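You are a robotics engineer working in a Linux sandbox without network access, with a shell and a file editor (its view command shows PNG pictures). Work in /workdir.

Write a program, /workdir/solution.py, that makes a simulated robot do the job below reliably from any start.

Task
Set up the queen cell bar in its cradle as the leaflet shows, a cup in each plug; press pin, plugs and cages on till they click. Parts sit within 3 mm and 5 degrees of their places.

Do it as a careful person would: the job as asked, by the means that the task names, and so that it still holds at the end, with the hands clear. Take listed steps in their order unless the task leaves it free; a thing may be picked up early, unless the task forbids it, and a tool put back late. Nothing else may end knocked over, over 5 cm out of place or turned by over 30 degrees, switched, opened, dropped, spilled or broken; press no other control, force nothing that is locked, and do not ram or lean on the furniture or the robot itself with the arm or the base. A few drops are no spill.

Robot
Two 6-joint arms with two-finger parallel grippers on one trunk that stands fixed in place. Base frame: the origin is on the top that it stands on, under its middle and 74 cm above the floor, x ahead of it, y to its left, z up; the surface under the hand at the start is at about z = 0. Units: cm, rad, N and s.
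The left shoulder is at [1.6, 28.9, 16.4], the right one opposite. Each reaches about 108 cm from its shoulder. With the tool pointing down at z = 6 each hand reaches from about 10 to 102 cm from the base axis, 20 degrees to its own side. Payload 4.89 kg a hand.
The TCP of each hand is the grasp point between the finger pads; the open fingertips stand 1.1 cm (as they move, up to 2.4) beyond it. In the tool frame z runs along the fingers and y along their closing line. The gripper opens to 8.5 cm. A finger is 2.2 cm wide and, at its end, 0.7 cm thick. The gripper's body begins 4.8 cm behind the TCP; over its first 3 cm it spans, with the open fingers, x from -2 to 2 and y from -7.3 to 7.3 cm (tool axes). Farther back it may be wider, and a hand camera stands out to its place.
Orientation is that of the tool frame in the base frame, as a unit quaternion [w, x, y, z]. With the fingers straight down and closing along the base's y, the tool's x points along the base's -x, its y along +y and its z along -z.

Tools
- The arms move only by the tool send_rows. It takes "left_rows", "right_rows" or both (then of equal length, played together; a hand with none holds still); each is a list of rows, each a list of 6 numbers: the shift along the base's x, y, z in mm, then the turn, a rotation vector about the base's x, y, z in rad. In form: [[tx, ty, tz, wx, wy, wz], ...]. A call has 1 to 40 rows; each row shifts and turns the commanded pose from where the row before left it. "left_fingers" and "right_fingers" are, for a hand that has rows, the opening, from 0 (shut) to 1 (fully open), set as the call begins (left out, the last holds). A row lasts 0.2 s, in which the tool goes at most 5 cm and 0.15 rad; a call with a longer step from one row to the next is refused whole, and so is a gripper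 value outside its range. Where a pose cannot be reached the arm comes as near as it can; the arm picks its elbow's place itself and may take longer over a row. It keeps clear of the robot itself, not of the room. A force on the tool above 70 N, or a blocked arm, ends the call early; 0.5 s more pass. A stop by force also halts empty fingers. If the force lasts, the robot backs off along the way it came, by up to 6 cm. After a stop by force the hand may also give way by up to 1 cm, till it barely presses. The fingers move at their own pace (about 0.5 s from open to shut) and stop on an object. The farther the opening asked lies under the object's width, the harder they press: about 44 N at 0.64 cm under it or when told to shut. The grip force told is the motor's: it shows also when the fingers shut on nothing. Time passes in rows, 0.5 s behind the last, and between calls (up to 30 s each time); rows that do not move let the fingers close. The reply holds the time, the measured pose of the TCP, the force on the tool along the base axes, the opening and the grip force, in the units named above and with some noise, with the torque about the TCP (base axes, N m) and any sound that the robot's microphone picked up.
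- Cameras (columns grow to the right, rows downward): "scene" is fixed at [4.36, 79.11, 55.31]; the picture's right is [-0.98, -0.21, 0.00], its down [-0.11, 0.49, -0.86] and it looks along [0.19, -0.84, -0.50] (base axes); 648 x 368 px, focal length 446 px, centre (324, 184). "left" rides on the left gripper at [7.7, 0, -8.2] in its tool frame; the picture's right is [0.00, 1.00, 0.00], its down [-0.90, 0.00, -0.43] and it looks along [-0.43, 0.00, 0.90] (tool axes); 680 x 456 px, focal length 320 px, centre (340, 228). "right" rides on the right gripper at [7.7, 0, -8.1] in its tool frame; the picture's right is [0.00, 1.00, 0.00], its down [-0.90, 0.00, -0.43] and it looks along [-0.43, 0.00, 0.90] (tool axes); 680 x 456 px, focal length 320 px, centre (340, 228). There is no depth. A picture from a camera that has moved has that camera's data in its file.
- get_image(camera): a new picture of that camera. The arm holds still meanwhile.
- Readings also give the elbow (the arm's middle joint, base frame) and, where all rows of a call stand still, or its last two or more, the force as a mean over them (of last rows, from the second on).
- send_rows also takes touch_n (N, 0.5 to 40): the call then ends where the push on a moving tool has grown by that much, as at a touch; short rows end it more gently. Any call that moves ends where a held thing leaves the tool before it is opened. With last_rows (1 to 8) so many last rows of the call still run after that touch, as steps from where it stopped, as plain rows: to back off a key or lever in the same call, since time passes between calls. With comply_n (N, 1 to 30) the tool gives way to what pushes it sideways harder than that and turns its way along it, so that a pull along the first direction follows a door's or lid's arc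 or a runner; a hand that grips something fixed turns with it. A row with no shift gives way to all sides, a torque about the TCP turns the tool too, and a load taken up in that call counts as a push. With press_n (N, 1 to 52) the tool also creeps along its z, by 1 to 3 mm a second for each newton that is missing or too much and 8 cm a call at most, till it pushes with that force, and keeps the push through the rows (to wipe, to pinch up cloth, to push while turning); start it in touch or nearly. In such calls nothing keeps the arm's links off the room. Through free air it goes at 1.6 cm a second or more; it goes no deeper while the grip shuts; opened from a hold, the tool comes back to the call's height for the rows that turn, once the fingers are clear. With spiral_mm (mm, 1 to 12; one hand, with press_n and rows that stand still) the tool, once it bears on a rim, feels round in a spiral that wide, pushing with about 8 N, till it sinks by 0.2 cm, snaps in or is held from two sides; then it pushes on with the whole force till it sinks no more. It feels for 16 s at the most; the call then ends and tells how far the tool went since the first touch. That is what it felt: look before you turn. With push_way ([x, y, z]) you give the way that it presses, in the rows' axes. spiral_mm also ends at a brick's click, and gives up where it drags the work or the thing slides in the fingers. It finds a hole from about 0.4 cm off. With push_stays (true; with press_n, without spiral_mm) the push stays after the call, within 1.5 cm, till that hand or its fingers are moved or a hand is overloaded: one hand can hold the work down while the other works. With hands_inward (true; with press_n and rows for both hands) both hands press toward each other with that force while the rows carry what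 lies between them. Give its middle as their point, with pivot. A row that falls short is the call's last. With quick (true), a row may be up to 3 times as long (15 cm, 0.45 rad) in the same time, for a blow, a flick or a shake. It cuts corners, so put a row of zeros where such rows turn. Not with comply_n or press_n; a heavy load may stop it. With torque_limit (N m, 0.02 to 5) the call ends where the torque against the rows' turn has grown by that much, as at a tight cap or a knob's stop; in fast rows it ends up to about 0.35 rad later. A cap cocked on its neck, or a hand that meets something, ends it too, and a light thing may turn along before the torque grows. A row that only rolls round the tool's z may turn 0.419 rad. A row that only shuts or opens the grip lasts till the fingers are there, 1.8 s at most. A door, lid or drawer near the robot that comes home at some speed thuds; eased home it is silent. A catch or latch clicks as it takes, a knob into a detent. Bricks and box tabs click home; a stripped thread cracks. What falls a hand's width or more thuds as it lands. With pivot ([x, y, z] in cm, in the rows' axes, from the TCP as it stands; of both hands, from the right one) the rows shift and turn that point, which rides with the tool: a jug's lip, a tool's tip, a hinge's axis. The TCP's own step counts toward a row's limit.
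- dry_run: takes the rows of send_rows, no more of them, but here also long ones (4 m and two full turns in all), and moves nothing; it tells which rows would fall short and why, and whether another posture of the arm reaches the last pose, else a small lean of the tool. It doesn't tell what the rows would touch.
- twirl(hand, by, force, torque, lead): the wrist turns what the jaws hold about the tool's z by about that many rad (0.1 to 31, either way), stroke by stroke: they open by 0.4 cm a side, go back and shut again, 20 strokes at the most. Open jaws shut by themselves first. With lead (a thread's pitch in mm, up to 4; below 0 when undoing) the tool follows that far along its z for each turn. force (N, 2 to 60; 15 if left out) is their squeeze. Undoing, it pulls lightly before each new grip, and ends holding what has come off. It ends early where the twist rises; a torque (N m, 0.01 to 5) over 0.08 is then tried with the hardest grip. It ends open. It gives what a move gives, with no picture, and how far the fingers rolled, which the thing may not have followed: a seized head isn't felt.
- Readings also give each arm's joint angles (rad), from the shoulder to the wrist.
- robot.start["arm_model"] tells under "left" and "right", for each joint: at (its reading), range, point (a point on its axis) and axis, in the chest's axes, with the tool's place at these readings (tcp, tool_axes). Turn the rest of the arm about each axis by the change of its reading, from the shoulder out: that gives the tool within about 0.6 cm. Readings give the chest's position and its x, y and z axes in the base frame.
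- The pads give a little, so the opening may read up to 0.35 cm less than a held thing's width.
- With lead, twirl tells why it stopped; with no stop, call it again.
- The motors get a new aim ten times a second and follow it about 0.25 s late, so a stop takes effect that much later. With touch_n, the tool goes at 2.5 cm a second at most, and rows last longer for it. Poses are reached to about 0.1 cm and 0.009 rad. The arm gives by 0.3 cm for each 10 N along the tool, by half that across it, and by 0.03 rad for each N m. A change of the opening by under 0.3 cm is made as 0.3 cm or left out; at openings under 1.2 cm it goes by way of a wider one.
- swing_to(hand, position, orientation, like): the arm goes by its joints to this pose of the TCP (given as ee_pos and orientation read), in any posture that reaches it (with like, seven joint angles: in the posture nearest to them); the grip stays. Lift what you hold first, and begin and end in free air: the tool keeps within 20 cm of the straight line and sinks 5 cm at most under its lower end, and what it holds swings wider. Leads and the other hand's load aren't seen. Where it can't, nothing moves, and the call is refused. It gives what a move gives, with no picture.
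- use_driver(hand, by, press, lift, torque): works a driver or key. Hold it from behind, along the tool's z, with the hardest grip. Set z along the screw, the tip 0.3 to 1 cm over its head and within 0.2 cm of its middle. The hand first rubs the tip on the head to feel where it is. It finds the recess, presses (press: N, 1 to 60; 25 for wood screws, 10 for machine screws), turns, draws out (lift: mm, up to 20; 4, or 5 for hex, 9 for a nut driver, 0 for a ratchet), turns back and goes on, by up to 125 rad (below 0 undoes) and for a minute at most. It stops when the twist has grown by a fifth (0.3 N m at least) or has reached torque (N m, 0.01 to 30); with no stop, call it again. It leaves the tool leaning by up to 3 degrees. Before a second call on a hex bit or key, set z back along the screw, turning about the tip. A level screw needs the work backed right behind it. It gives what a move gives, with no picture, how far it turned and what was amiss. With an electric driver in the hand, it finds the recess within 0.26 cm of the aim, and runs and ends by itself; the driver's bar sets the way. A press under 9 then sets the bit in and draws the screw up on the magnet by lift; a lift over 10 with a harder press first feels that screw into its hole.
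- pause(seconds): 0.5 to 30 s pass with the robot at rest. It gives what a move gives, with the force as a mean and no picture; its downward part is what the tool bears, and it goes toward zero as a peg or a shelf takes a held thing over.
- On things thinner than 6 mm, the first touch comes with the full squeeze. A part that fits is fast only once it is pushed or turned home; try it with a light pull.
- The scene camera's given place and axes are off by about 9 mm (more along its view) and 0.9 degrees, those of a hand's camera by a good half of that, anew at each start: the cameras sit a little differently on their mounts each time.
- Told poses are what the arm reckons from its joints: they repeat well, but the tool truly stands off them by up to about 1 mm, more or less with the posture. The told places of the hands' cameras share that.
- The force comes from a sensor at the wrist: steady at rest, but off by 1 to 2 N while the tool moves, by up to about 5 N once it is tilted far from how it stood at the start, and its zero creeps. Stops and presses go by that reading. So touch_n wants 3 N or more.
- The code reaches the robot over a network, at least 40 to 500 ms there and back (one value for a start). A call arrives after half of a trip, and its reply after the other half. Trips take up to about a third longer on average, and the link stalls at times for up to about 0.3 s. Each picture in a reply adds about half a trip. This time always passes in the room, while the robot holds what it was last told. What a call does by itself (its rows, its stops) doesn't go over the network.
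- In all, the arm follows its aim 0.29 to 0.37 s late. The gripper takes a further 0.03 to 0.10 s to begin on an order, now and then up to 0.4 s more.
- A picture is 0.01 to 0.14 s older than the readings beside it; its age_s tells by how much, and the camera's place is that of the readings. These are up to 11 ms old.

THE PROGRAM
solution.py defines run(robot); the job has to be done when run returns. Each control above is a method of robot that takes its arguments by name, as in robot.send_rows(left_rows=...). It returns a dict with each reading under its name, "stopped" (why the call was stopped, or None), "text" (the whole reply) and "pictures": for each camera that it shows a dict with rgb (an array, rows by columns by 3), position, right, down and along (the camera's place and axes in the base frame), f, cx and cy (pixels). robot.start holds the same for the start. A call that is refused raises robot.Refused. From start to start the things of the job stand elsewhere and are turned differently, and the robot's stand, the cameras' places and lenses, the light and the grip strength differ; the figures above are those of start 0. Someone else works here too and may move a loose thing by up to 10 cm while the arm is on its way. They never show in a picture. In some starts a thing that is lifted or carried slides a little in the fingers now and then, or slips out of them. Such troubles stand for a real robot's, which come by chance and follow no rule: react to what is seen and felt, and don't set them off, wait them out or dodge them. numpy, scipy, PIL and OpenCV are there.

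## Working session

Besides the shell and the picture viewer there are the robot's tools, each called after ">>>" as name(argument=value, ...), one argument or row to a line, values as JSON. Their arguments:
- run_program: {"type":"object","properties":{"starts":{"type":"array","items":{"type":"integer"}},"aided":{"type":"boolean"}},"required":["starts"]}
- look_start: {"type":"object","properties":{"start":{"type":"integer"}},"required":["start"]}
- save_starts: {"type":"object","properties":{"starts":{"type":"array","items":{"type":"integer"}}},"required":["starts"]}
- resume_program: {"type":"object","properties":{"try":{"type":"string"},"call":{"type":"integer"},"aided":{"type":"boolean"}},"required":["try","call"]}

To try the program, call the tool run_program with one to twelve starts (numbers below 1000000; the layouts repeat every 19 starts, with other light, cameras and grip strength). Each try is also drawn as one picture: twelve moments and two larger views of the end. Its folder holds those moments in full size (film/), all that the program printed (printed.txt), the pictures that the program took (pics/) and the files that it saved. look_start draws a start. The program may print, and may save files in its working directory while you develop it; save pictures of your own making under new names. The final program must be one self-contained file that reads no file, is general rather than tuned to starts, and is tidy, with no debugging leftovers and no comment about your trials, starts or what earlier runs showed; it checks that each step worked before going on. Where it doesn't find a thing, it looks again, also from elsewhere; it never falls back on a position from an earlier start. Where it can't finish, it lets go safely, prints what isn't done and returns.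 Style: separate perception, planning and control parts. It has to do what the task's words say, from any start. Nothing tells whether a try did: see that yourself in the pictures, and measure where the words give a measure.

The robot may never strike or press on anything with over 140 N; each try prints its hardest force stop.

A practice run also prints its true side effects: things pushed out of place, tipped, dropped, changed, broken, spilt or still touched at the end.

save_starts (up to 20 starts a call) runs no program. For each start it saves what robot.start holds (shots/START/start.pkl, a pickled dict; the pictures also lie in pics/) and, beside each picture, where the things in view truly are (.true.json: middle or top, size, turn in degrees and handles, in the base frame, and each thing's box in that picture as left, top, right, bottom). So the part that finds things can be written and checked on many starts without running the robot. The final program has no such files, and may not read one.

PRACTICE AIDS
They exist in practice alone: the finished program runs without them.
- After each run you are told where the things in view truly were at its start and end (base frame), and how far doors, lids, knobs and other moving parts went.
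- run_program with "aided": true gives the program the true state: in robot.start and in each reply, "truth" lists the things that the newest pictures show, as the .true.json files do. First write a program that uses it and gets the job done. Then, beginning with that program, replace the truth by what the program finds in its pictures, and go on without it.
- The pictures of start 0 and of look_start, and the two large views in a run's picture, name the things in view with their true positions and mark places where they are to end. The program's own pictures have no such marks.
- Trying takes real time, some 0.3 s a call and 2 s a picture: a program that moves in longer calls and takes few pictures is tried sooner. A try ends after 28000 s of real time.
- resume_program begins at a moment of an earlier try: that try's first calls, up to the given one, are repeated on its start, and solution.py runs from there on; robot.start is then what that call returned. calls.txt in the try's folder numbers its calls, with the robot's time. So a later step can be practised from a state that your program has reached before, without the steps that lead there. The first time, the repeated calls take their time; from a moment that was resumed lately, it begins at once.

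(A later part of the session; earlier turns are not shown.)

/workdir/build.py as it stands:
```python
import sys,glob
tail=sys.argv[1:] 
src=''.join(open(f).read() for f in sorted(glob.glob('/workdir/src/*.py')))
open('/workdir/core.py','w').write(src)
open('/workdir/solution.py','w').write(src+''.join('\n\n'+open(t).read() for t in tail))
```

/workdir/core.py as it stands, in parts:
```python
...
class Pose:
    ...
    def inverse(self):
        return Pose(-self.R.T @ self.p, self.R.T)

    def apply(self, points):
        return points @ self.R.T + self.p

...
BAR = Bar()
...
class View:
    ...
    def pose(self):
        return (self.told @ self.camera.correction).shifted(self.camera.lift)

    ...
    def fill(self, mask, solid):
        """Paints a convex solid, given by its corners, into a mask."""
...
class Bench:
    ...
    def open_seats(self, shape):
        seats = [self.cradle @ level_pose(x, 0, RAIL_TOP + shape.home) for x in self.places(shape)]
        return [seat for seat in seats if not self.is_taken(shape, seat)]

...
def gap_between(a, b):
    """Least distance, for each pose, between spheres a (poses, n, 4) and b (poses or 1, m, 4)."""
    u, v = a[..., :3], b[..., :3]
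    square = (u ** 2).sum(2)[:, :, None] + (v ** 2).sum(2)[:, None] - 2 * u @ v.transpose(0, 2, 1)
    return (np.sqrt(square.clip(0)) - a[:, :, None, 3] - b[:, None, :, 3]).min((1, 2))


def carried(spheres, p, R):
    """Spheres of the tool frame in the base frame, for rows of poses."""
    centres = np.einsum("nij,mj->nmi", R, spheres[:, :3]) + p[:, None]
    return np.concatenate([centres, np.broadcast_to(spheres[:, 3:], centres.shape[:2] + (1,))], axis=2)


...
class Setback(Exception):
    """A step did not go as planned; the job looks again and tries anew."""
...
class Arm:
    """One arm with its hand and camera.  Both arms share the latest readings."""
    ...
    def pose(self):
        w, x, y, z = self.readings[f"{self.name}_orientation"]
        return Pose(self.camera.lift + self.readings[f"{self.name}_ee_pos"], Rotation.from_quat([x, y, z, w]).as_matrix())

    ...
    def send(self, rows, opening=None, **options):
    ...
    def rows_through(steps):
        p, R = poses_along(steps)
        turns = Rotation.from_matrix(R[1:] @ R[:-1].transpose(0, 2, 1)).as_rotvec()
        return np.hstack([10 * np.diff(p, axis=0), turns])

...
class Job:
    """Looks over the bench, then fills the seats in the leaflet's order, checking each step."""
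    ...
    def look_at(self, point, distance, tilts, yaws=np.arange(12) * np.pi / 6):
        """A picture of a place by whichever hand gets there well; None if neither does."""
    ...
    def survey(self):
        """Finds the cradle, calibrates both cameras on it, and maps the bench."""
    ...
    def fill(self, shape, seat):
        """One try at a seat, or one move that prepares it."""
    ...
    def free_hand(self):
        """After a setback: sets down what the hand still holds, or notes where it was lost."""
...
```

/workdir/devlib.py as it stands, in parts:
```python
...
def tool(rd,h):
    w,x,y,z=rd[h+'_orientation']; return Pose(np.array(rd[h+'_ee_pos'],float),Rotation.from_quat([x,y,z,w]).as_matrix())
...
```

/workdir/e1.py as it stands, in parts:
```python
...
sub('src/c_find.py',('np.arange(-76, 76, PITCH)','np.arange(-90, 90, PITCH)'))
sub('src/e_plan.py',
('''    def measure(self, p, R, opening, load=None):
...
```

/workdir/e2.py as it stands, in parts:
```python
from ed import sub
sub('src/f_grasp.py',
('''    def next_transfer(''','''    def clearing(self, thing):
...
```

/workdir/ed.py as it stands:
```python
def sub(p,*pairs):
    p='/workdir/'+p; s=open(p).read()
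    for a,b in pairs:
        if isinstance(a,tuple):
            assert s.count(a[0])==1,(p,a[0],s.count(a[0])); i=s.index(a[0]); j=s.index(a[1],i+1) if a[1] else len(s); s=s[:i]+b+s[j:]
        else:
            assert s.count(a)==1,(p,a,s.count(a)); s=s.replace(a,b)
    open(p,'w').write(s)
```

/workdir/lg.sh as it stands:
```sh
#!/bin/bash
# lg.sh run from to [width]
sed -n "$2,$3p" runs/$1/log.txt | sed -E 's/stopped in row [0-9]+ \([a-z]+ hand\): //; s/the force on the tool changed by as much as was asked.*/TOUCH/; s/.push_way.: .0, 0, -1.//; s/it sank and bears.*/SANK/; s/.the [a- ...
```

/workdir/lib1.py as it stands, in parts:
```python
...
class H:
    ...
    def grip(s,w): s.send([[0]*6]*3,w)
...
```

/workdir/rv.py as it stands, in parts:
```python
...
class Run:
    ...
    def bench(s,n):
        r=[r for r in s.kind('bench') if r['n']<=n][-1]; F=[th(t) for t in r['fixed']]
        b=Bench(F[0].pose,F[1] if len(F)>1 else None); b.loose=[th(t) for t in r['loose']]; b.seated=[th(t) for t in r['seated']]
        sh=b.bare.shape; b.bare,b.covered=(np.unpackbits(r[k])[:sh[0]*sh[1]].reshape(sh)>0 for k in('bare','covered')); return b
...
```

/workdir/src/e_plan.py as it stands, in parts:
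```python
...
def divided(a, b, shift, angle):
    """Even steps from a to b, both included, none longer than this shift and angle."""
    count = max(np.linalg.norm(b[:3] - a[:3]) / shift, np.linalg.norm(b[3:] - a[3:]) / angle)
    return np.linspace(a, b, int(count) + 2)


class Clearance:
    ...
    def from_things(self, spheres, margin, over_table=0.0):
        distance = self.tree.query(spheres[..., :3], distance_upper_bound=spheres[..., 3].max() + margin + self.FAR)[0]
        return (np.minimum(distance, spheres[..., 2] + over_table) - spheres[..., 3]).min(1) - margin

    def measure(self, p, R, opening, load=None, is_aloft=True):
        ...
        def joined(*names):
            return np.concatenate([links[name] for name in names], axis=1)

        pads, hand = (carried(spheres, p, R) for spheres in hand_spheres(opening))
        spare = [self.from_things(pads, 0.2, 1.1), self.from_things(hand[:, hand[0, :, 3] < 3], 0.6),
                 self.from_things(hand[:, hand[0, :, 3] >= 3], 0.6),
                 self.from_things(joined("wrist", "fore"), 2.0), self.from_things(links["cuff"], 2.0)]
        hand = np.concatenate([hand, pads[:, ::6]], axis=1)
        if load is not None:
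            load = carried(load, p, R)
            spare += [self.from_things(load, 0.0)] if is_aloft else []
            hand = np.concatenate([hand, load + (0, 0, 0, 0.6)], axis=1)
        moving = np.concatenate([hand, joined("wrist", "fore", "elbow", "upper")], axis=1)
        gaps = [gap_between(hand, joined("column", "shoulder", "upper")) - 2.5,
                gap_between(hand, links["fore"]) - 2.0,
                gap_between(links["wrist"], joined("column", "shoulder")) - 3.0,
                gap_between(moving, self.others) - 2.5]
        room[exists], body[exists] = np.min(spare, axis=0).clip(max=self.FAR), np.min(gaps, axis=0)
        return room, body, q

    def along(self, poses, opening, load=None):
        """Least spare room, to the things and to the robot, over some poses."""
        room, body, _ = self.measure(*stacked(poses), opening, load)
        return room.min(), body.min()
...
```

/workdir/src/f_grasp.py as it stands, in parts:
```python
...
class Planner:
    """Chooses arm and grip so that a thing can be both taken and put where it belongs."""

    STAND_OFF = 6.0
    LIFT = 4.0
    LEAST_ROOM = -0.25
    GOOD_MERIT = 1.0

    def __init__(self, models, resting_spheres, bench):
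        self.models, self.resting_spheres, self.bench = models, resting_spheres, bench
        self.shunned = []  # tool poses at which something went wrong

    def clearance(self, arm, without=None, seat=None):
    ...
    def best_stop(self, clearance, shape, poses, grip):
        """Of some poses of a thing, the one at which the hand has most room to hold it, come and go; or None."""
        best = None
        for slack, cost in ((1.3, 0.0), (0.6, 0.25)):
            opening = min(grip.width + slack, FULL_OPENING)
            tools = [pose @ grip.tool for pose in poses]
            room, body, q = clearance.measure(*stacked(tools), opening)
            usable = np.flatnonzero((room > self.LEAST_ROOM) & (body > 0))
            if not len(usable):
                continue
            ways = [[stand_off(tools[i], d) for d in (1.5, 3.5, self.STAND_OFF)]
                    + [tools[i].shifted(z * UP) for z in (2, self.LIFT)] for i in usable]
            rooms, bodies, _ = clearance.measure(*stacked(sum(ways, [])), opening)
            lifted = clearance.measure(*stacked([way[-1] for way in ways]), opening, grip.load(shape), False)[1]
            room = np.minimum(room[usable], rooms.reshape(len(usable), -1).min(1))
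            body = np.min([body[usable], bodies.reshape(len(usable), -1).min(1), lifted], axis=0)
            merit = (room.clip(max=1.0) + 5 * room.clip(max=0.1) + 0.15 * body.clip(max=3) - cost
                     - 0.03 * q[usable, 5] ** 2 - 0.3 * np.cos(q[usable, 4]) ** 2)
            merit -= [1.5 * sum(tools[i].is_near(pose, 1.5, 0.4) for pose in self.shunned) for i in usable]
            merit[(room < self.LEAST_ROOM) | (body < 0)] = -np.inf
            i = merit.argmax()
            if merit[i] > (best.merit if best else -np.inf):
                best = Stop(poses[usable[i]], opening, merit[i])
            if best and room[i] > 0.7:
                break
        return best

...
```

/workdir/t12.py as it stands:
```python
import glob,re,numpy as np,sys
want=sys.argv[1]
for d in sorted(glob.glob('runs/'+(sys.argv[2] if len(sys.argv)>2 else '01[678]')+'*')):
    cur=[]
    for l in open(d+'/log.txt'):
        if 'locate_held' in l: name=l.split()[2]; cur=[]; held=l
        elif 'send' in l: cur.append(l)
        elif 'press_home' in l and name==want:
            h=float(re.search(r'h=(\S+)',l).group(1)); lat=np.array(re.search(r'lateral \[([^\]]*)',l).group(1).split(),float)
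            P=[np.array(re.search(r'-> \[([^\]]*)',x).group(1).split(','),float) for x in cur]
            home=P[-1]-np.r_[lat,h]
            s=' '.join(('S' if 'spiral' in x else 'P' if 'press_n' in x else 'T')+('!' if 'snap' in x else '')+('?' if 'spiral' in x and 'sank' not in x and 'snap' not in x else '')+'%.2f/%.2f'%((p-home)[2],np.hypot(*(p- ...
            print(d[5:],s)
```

```bash
cd /workdir && ./lg.sh 021_start17 15 62 200; ./lg.sh 021_start20 14 30 200; ./lg.sh 021_start20 187 230 | grep -E "PLAN|SEARCH|SETB|resting"
```

```text
  press_home bar ok=True h=0.01 clicked=False lateral [0.   0.03]
 134.0 left_fingers: 0.44 -> [37.53, -19.91, 5.09] F [0.7, 0.7, 0.5] w 3.85 0.1  
 141.6 left_fingers: 1.0 -> [27.67, -19.91, 11.35] F [2.4, -0.6, -1.3] w 8.53 0.1  
  locate_seated #22 bar off [ 0.03  0.03 -0.03  0.   -0.    0.  ] sup 0.84 shown 1.00 0.1s err [-0.02  0.04 -0.03] true [37.5, -20.0, 3.5] yaw 90.0 tilt 0 
PLAN t=141.6 pin seat [ 37.51 -20.     2.8 ] loose 1/13 0.4s seat at [ 47.4  -47.2    0.79] st 0 m=2.52 g=-1.06 w=1.58 pick [-77.  60.] 1.84 o=2.9 place [ 90. -30.] 1.75 o=2.9
 159.1 right_fingers: 0.33 -> [8.6, -13.29, 60.12] F [-0.4, 0.6, -0.3] w 2.92 0.1  
  locate_resting #23 pin off [-0.  0. -0. -0. -0. -0.] sup 0.80 shown 1.00 0.1s err [-0.04 -0.05 -0.01] true [47.4, -47.2, 0.8] yaw 103.0 tilt 90 
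 169.0 touch_n: 6 -> [47.99, -50.18, 2.69] F [-1.2, 0.3, -2.0] w 2.92 0.1  
 172.1 touch_n: 5 -> [47.77, -49.28, 2.27] F [-1.1, 0.2, -1.7] w 2.92 0.0  
 173.7 right_fingers: 0.0 -> [47.77, -49.29, 2.26] F [-0.8, 0.1, -1.7] w 0.0 22.5  
SETBACK 173.7 #23 the fingers shut to 0.00 cm on what should be 1.58 cm wide
 175.6 right_fingers: 0.33 -> [47.77, -49.29, 2.26] F [-0.8, 0.4, -1.8] w 2.88 0.1  
SEARCH pin []
 183.2 right_fingers: 1.0 -> [19.99, -71.44, 19.28] F [-0.2, 0.5, -1.8] w 8.5 0.1  
PLAN t=239.8 pin seat [ 37.51 -20.     2.8 ] loose 1/13 13.6s RELOC at [ 53.87 -52.34   0.79] st 0 m=3.93 g=0.07 w=1.58 pick [36.  0.] 1.91 o=2.9 place [45.  0.] 1.95 o=2.9
 260.8 right_fingers: 0.33 -> [8.5, -13.25, 60.15] F [-0.2, 1.2, 0.0] w 2.88 0.0  
  locate_resting #35 pin off [-0.  0. -0. -0.  0. -0.] sup 0.80 shown 1.00 0.1s err [ 0.08  0.01 -0.01] true [53.8, -52.3, 0.8] yaw -53.0 tilt 90 
 270.6 touch_n: 6 -> [53.88, -52.29, 3.49] F [-0.7, 0.6, 0.0] w 2.88 0.1  
 272.6 touch_n: 5 -> [53.91, -52.32, 2.46] F [0.0, 1.1, 0.3] w 2.88 0.0  
 274.3 right_fingers: 0.0 -> [53.91, -52.33, 2.45] F [-0.2, 1.2, -0.2] w 1.55 28.9  
  locate_held #36 pin off [-0.05 -0.06  0.03 -0.    0.01 -0.  ] sup 0.62 shown 1.00 0.4s err [ 0.11  0.1  -0.05] true [26.0, -0.1, 4.8] yaw -43.0 tilt 90 GUESS err [ 0.04  0.11 -0.02] 
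 288.9 touch_n: 3 -> [26.0, -0.02, 2.41] F [0.1, 1.0, 0.5] w 1.55 29.4  TOUCH
 290.5 right_fingers: 0.33 -> [25.99, -0.03, 2.41] F [-0.3, 1.0, 0.0] w 2.92 0.1  
PLAN t=292.4 pin seat [ 37.51 -20.     2.8 ] loose 1/13 0.5s seat at [25.91  0.03  0.79] st 0 m=2.59 g=-1.06 w=1.58 pick [45. 60.] 1.90 o=2.9 place [ 90. -30.] 1.75 o=2.9
  locate_resting #38 pin off [-0. -0. -0.  0. -0.  0.] sup 0.77 shown 1.00 0.1s err [ 0.02  0.01 -0.01] true [25.9, 0.0, 0.8] yaw -45.0 tilt 90 
 300.7 touch_n: 6 -> [27.99, 1.99, 2.69] F [-0.3, 1.7, 0.7] w 2.92 0.1  
 306.4 touch_n: 5 -> [27.39, 1.38, 2.26] F [-0.4, 2.0, 0.8] w 2.92 0.0  
 308.1 right_fingers: 0.0 -> [27.4, 1.38, 2.27] F [-0.8, 2.3, 1.5] w 1.55 29.1  
  locate_held #39 pin off [-0.05 -0.04  0.06  0.   -0.02  0.  ] sup 0.75 shown 1.00 0.3s err [-0.06  0.12  0.02] true [37.6, -20.0, 7.2] yaw -79.0 tilt 0 GUESS err [-0.1   0.04  0.05] 
 321.9 touch_n: 4 -> [37.59, -21.57, 6.97] F [-1.0, 0.6, -0.9] w 1.55 29.2  
 325.1 touch_n: 4 -> [37.53, -21.48, 6.51] F [-1.2, 0.6, -0.3] w 1.55 28.4  TOUCH
 330.0 touch_n: 3 -> [37.99, -21.55, 6.64] F [-0.6, 0.6, -0.9] w 1.55 29.0  TOUCH
 332.5 press_n: 3.2,  -> [38.01, -21.56, 6.63] F [-2.1, 1.4, 5.4] w 1.55 28.6  
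 337.5 touch_n: 3 -> [37.53, -21.49, 6.56] F [-0.9, 1.0, -0.3] w 1.55 28.9  TOUCH
 339.9 press_n: 3.2,  -> [37.52, -21.52, 6.47] F [-1.5, 1.6, 2.5] w 1.55 28.5  
 342.4 press_n: 16.2,  -> [37.53, -21.53, 6.23] F [-5.8, 2.3, 15.0] w 1.55 29.2  
  press_home pin ok=True h=0.40 clicked=False lateral [-0.02 -0.01]
 344.9 right_fingers: 0.33 -> [37.53, -21.53, 6.24] F [-0.6, 0.8, -1.4] w 2.88 0.1  
  locate_seated #40 pin off [-0.   -0.02  0.44  0.02 -0.01 -0.  ] sup 0.60 shown 1.00 0.0s err [-0.05  0.09 -0.06] true [37.6, -20.1, 4.3] yaw -79.0 tilt 7 
 348.7 right_fingers: 0.0 -> [37.52, -21.49, 11.66] F [-1.1, -0.1, -1.6] w 0.0 23.9  
 356.9 touch_n: 4 -> [37.52, -20.02, 8.58] F [-0.4, 0.5, -0.2] w 0.0 23.2  
 359.0 touch_n: 4 -> [37.54, -19.99, 7.72] F [-0.5, 0.5, 1.3] w 0.0 23.4  TOUCH
 361.5 press_n: 24.5,  -> [37.5, -19.79, 7.09] F [-7.2, 2.6, 24.3] w 0.0 19.1 heard: snap 
  press_on h=-0.03 clicked=True
PLAN t=363.3 plug seat [ 37.51 -29.5    3.7 ] loose 4/12 1.3s seat at [35.29 23.23  1.1 ] st 1 m=3.42 g=-0.48 w=2.1 pick [60. -0.] 1.95 o=3.4 place [0. 0.] 1.95 o=3.4
 369.9 right_fingers: 0.4 -> [35.29, 23.2, 9.29] F [0.3, 0.6, -0.1] w 3.38 0.0  
  locate_resting #41 plug off [ 0. -0.  0.  0.  0. -0.] sup 0.86 shown 1.00 0.1s err [-0.01  0.03  0.  ] true [35.3, 23.2, 1.1] yaw 5.0 tilt 0 
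 374.5 touch_n: 6 -> [35.28, 23.2, 4.26] F [-0.3, 0.2, -0.2] w 3.38 0.0  
 147.6 press_n: 10.6,  -> [37.59, -19.93, 5.06] F [-2.4, 3.6, 8.5] w 2.52 22.9  
  press_home bar ok=True h=-0.02 clicked=False lateral [ 0.   -0.03]
 149.7 left_fingers: 0.44 -> [37.59, -19.92, 5.05] F [-0.2, 0.5, -0.2] w 3.83 0.0  
 157.8 left_fingers: 1.0 -> [27.69, -19.9, 11.26] F [0.3, -2.5, 1.4] w 8.51 0.1  
  locate_seated #21 bar off [-0.   -0.03 -0.05  0.   -0.    0.  ] sup 0.83 shown 1.00 0.1s err [ 0.01  0.04 -0.05] true [37.5, -20.0, 3.5] yaw 90.0 tilt 0 
PLAN t=157.8 pin seat [ 37.48 -19.95   2.8 ] loose 1/13 15.0s RELOC at [ 20.45 -43.99   0.79] st 0 m=2.81 g=-0.65 w=1.58 pick [-69.  60.] 1.55 o=2.9 place [45. 60.] 1.90 o=2.9
 190.3 right_fingers: 0.33 -> [8.5, -13.13, 60.05] F [0.4, -0.3, 0.6] w 2.92 0.0  
  locate_resting #22 pin off [-0. -0.  0.  0.  0. -0.] sup 0.65 shown 1.00 0.1s err [ 0.05  0.11 -0.01] true [20.4, -44.1, 0.8] yaw -69.0 tilt 90 
 204.2 touch_n: 6 -> [20.92, -45.63, 2.75] F [0.3, -0.6, 1.4] w 2.92 0.0  
 210.2 touch_n: 5 -> [20.71, -44.81, 2.22] F [1.3, -0.5, 1.7] w 2.92 0.0  
 211.9 right_fingers: 0.0 -> [20.7, -44.81, 2.22] F [0.9, -0.7, 1.7] w 1.6 33.7  
  locate_held #23 pin off [-0.04  0.04  0.04  0.    0.02 -0.  ] sup 0.60 shown 1.00 0.3s err [-0.03 -0.04 -0.08] true [22.0, -10.0, 4.8] yaw -44.0 tilt 90 GUESS err [ 0.02 -0.05 -0.01] 
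 226.9 touch_n: 3 -> [22.53, -9.35, 2.22] F [1.1, 1.0, 1.2] w 1.6 34.3  TOUCH
 228.6 right_fingers: 0.33 -> [22.53, -9.35, 2.21] F [1.0, 0.9, 0.1] w 2.84 0.0  
PLAN t=230.5 pin seat [ 37.48 -19.95   2.8 ] loose 1/13 0.2s seat at [ 22.12 -10.08   0.79] st 0 m=1.81 g=-1.06 w=1.58 pick [ 45. -35.] 1.49 o=2.9 place [90. 55.] 1.38 o=2.9
 237.8 left_fingers: 0.33 -> [8.56, 13.27, 60.09] F [-0.1, 0.2, -0.8] w 2.88 0.0  
  locate_resting #25 pin off [ 0.  0. -0. -0.  0. -0.] sup 0.75 shown 1.00 0.1s err [-0.02  0.06 -0.01] true [22.1, -10.1, 0.8] yaw -45.0 tilt 90 
PLAN t=762.1 cage seat [ 37.48 -23.45   3.6 ] loose 2/2 0.3s seat at [ 48.71 -56.99   1.5 ] st 0 m=3.48 g=-0.10 w=2.86 pick [170. -35.] 1.69 o=4.2 place [60. 55.] 1.89 o=4.2
  locate_resting #59 cage off [-0. -0. -0.  0.  0. -0.] sup 0.72 shown 1.00 0.1s err [-0.04  0.13 -0.  ] true [48.9, -57.2, 1.5] yaw -11.0 tilt 91 
PLAN t=812.2 cage seat [ 37.47 -16.45   3.6 ] loose 1/1 14.2s RELOC at [ 33.61 -38.25   1.5 ] st 0 m=2.64 g=-1.05 w=7.22 pick [72. -0.] 1.74 o=8.5 place [45.  0.] 1.95 o=8.5
  locate_resting #62 cage off [ 0.    0.01  0.   -0.   -0.    0.  ] sup 0.67 shown 1.00 0.1s err [-0.1   0.06  0.  ] true [33.6, -38.4, 1.5] yaw -19.0 tilt 91 
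PLAN t=867.0 cage seat [ 37.47 -16.45   3.6 ] loose 1/1 0.2s seat at [23.77 -0.09  1.5 ] st 0 m=3.34 g=-0.20 w=2.86 pick [134. -20.] 1.83 o=4.2 place [75. 70.] 1.71 o=4.2
  locate_resting #65 cage off [-0.  0. -0.  0.  0. -0.] sup 0.74 shown 1.00 0.1s err [-0.08  0.09 -0.  ] true [23.9, -0.2, 1.5] yaw -131.0 tilt 91 
SEARCH cage [array([ 31.52, -24.78,  18.08])]
PLAN t=946.8 cage seat [ 37.47 -10.45   3.6 ] loose 1/1 0.3s seat at [ 16.47 -14.88   1.5 ] st 0 m=3.56 g=-0.10 w=2.86 pick [143. -35.] 1.72 o=4.2 place [45. 55.] 1.94 o=4.2
  locate_resting #74 cage off [ 0.  0. -0.  0.  0. -0.] sup 0.71 shown 1.00 0.1s err [-0.13  0.14 -0.  ] true [16.6, -15.0, 1.5] yaw 53.0 tilt 91 
```

```bash
cd /workdir && for s in 7 12 17 20 23; do echo == $s; grep -B4 -A8 "press_home pin" runs/021_start$s/log.txt | grep -E "press_n|press_home|seated|press_on" | sed -E 's/.push_way.: .0, 0, -1.//; s/([0-9]\.[0-9]{2})[0-9]+/\1/g'| cut -c1-170;  done; python t12.py cup 021 | cut -c1-150
```

```text
== 7
    send 218.2 right {'press_n': 3.3, } -> [37.87, -11.39, 6.71] F [-0.1, 0.1, 5.2] w 1.6 35.1 {} 
    send 226.6 right {'press_n': 3.3, } -> [37.46, -11.42, 6.54] F [0.8, 0.1, 3.3] w 1.6 34.5 {} 
    send 229.2 right {'press_n': 16.3, } -> [37.45, -11.43, 6.23] F [-2.0, 0.8, 17.4] w 1.6 34.7 {} 
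  press_home pin ok=True h=0.39 clicked=False lateral [ 0.01 -0.  ]
  locate_seated #25 pin off [-0.    0.01  0.42 -0.01 -0.01  0.  ] sup 0.58 shown 1.00 0.0s err [-0.07  0.09 -0.08] true [37.5, -10.1, 4.3] yaw -92.0 tilt 5 
    send 249.2 right {'press_n': 24.4, } -> [37.46, -9.81, 7.14] F [-6.4, 2.4, 23.2] w 0.0 24.6 {'heard': 'snap'} 
  press_on h=0.01 clicked=True
== 12
    send 209.4 right {'press_n': 2.8, } -> [32.98, -36.84, 6.26] F [0.6, -0.7, 2.7] w 1.6 38.7 {} 
    send 216.9 right {'press_n': 2.8, } -> [32.54, -36.78, 6.07] F [0.9, -1.0, 2.8] w 1.6 39.0 {} 
    send 219.3 right {'press_n': 15.8, } -> [32.53, -36.79, 5.85] F [0.3, -0.3, 15.1] w 1.6 38.6 {} 
  press_home pin ok=True h=0.35 clicked=False lateral [-0.03 -0.  ]
  locate_seated #27 pin off [-0.01 -0.04  0.36  0.02 -0.   -0.  ] sup 0.60 shown 1.00 0.0s err [-0.03  0.14 -0.14] true [32.6, -35.1, 4.3] yaw -92.0 tilt 7 
    send 238.3 right {'press_n': 24.6, } -> [32.49, -34.79, 7.09] F [-9.3, 4.2, 23.9] w 0.0 28.7 {'heard': 'snap'} 
  press_on h=-0.05 clicked=True
== 17
    send 332.5 right {'press_n': 3.2, } -> [38.01, -21.56, 6.63] F [-2.1, 1.4, 5.4] w 1.55 28.6 {} 
    send 339.9 right {'press_n': 3.2, } -> [37.52, -21.52, 6.47] F [-1.5, 1.6, 2.5] w 1.55 28.5 {} 
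    send 342.4 right {'press_n': 16.2, } -> [37.53, -21.53, 6.23] F [-5.8, 2.3, 15.0] w 1.55 29.2 {} 
  press_home pin ok=True h=0.40 clicked=False lateral [-0.02 -0.01]
  locate_seated #40 pin off [-0.   -0.02  0.44  0.02 -0.01 -0.  ] sup 0.60 shown 1.00 0.0s err [-0.05  0.09 -0.06] true [37.6, -20.1, 4.3] yaw -79.0 tilt 7 
    send 361.5 right {'press_n': 24.5, } -> [37.5, -19.79, 7.09] F [-7.2, 2.6, 24.3] w 0.0 19.1 {'heard': 'snap'} 
  press_on h=-0.03 clicked=True
== 20
    send 339.1 right {'press_n': 5.8, } -> [38.02, -21.77, 6.09] F [-2.1, -0.9, 3.3] w 1.57 33.9 {} 
    send 346.9 right {'press_n': 5.8, } -> [37.94, -21.71, 5.93] F [1.0, 0.6, 5.0] w 1.57 33.9 {} 
    send 349.4 right {'press_n': 18.8, } -> [37.93, -21.73, 5.61] F [-0.1, 1.5, 16.0] w 1.57 33.9 {} 
  press_home pin ok=True h=0.39 clicked=False lateral [0.06 0.16]
  locate_seated #29 pin off [ 0.01 -0.04  0.29  0.03  0.    0.  ] sup 0.36 shown 1.00 0.0s err [-0.06  0.16 -0.21] true [37.6, -20.1, 4.3] yaw -16.0 tilt 9 
  locate_seated #30 pin off [-0.04  0.02  0.81 -0.01 -0.02  0.  ] sup 0.52 shown 1.00 0.0s err [-0.15  0.09  0.3 ] true [37.6, -20.1, 4.3] yaw -16.0 tilt 9 
    send 391.4 right {'press_n': 25.2, } -> [37.32, -19.75, 7.07] F [-9.8, 3.8, 25.4] w 0.0 24.1 {'heard': 'snap'} 
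== 23
    send 169.9 left {'press_n': 4.5, } -> [37.92, -11.94, 6.29] F [0.8, 1.0, 4.0] w 1.6 36.6 {} 
    send 176.9 left {'press_n': 4.5, } -> [37.48, -11.94, 6.16] F [1.2, 1.5, 4.1] w 1.6 37.5 {} 
    send 179.3 left {'press_n': 17.5, } -> [37.47, -11.98, 5.88] F [0.5, 3.0, 15.6] w 1.6 36.7 {} 
  press_home pin ok=True h=0.41 clicked=False lateral [-0.03 -0.03]
  locate_seated #24 pin off [-0.    0.    0.19 -0.   -0.   -0.  ] sup 0.64 shown 1.00 0.0s err [-0.    0.07 -0.31] true [37.5, -10.1, 4.3] yaw -91.0 tilt 6 
    send 197.3 left {'press_n': 24.6, } -> [37.49, -10.0, 7.15] F [-4.5, 7.3, 24.3] w 0.0 26.9 {'heard': 'snap'} 
  press_on h=0.03 clicked=True
021_start12 T1.14/0.01 T-0.02/0.03 P-0.03/0.06
021_start12 T1.19/0.05 T-0.02/0.07 P-0.03/0.07
021_start12 T1.19/0.03 T-0.02/0.02 P-0.03/0.04
021_start12 T1.14/0.06 T0.56/0.04 P0.40/0.07 T0.61/0.42 P0.60/0.44 T0.49/0.04 P0.04/0.04 P-0.01/0.04
021_start17 T1.13/0.01 T0.00/0.03 P-0.01/0.05
021_start17 T1.21/0.06 T0.46/0.04 P-0.03/0.03
021_start17 T1.10/0.02 T-0.02/0.06 P-0.03/0.06
021_start17 T1.19/0.07 T-0.01/0.05 P-0.02/0.02
021_start20 T1.17/0.04 T-0.01/0.01 P-0.02/0.04
021_start20 T1.15/0.07 T0.48/0.07 P-0.01/0.03
021_start20 T1.13/0.01 T-0.03/0.04 P-0.04/0.05
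021_start20 T1.16/0.04 T0.05/0.00 P0.05/0.02
021_start23 T1.12/0.03 T0.00/0.03 P-0.01/0.06
021_start23 T1.12/0.07 T0.01/0.05 P-0.01/0.07
021_start23 T1.22/0.02 T0.01/0.06 P0.00/0.06
021_start23 T1.16/0.01 T0.00/0.01 P0.00/0.04
021_start7 T1.23/0.02 T0.00/0.04 P-0.01/0.07
021_start7 T1.12/0.09 T0.02/0.04 P0.01/0.01
021_start7 T1.27/0.05 T0.01/0.04 P0.01/0.03
021_start7 T1.11/0.05 T0.48/0.05 P-0.02/0.05
```

View /workdir/runs/021_start22/film.png

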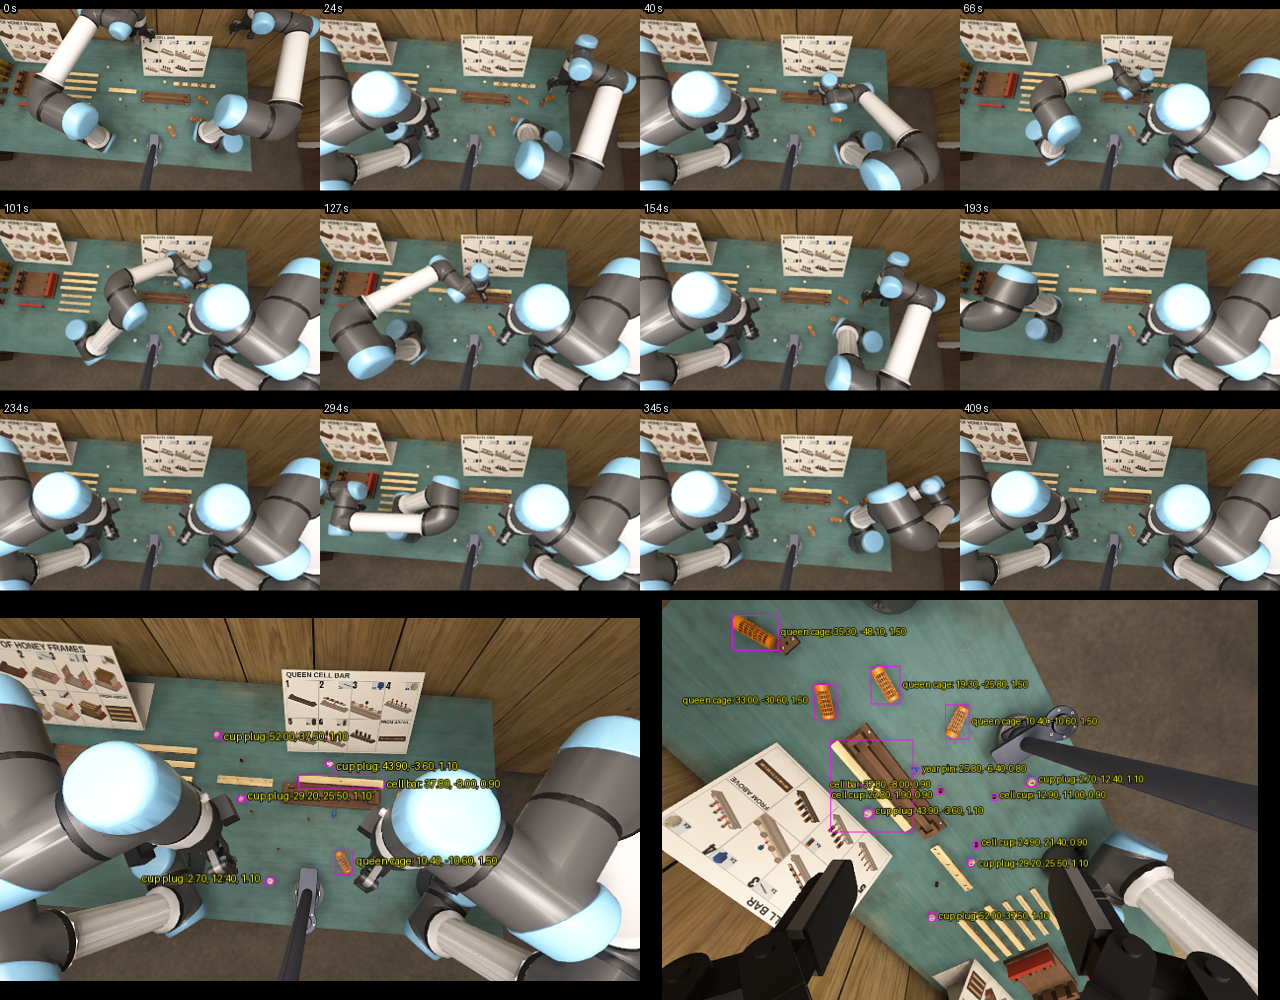

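```bash
cd /workdir && cat > e3.py <<'E'
from ed import sub
sub('src/e_plan.py',
(('''        if load is not None:
            load = carried''','''        room[exists], body[exists]'''),'''        moving = np.concatenate([hand, joined("wrist", "fore", "elbow", "upper")], axis=1)
        gaps = [gap_between(hand, joined("column", "shoulder", "upper")) - 2.5,
                gap_between(hand, links["fore"]) - 2.0,
                gap_between(links["wrist"], joined("column", "shoulder")) - 3.0,
                gap_between(moving, self.others) - 2.5]
        if load is not None:
            load = carried(load, p, R)
            spare += [self.from_things(load, 0.0)] if is_aloft else []
            gaps += [gap_between(load, joined("shoulder", "upper", "fore")) - 2.8,
                     gap_between(load, links["column"]) - 1.0, gap_between(load, self.others) - 1.5]
'''))
sub('src/f_grasp.py',('LIFT = 4.0','LIFT = 3.0'),('for z in (2, self.LIFT)]','for z in (1.5, self.LIFT)]'))
E
python e3.py && cat > inject.py <<'E'
# practice only: lets things fall on purpose
RNG=np.random.default_rng()
FAULT=dict(chance=lambda job,shape:0.0,span=(0.3,1.0),job=None)
_drive=Job.drive; _follow=Arm.follow
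def _drive2(job,arm,goal):
    FAULT['now']=bool(job.held) and arm is job.arm and np.linalg.norm(goal.p-arm.pose.p)>6 and RNG.random()<FAULT['chance'](job,job.held[0]); FAULT['job']=job
    return _drive(job,arm,goal)
def _follow2(arm,route):
    if not FAULT.get('now'): return _follow(arm,route)
    FAULT['now']=False; shape,grip=FAULT['job'].held
    steps=np.vstack([route[0],*[divided(a,b,4.0,0.13)[1:] for a,b in zip(route,route[1:])]]); rows=list(Arm.rows_through(steps))
    k=max(1,int(round(len(rows)*RNG.uniform(*FAULT['span']))))
    for f in range(0,k,40): arm.send(rows[f:min(k,f+40)])
    print('INJECT drop',shape.name,(arm.pose@grip.tool.inverse()).apply(shape.middle).round(1))
    arm.send(rows[k:k+2]+[Arm.STILL]*3,grip.width+1.5); arm.send([Arm.STILL]*4,grip.width-shape.squeeze)
    raise Setback('the arm was held up on its way')
Job.drive=_drive2; Arm.follow=_follow2
E
cat > exp_bar.py <<'E'
def run(robot):
    job=Job(robot); job.survey(); FAULT.update(chance=lambda j,s:1.0,span=(0.55,1.0))
    try: job.fill(BAR,job.bench.open_seats(BAR)[0])
    except Setback: job.free_hand()
    c=job.bench.cradle
    for d,tilts,yaws in ((32,(0.445,),None),(28,(0.95,0.9),(1.57,1.3,1.8)),(28,(0.95,0.9,0),(-1.57,-1.3,-1.8)),(26,(-0.1,0.9),(0,0.3,-0.3)),(26,(-0.1,0.9),(3.14,2.8,3.4))):
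        job.look_at(c.p,d,tilts,*([c.yaw+np.array(yaws)] if yaws else []))
E
python build.py inject.py exp_bar.py rec.py
```

```text
(no output)
```

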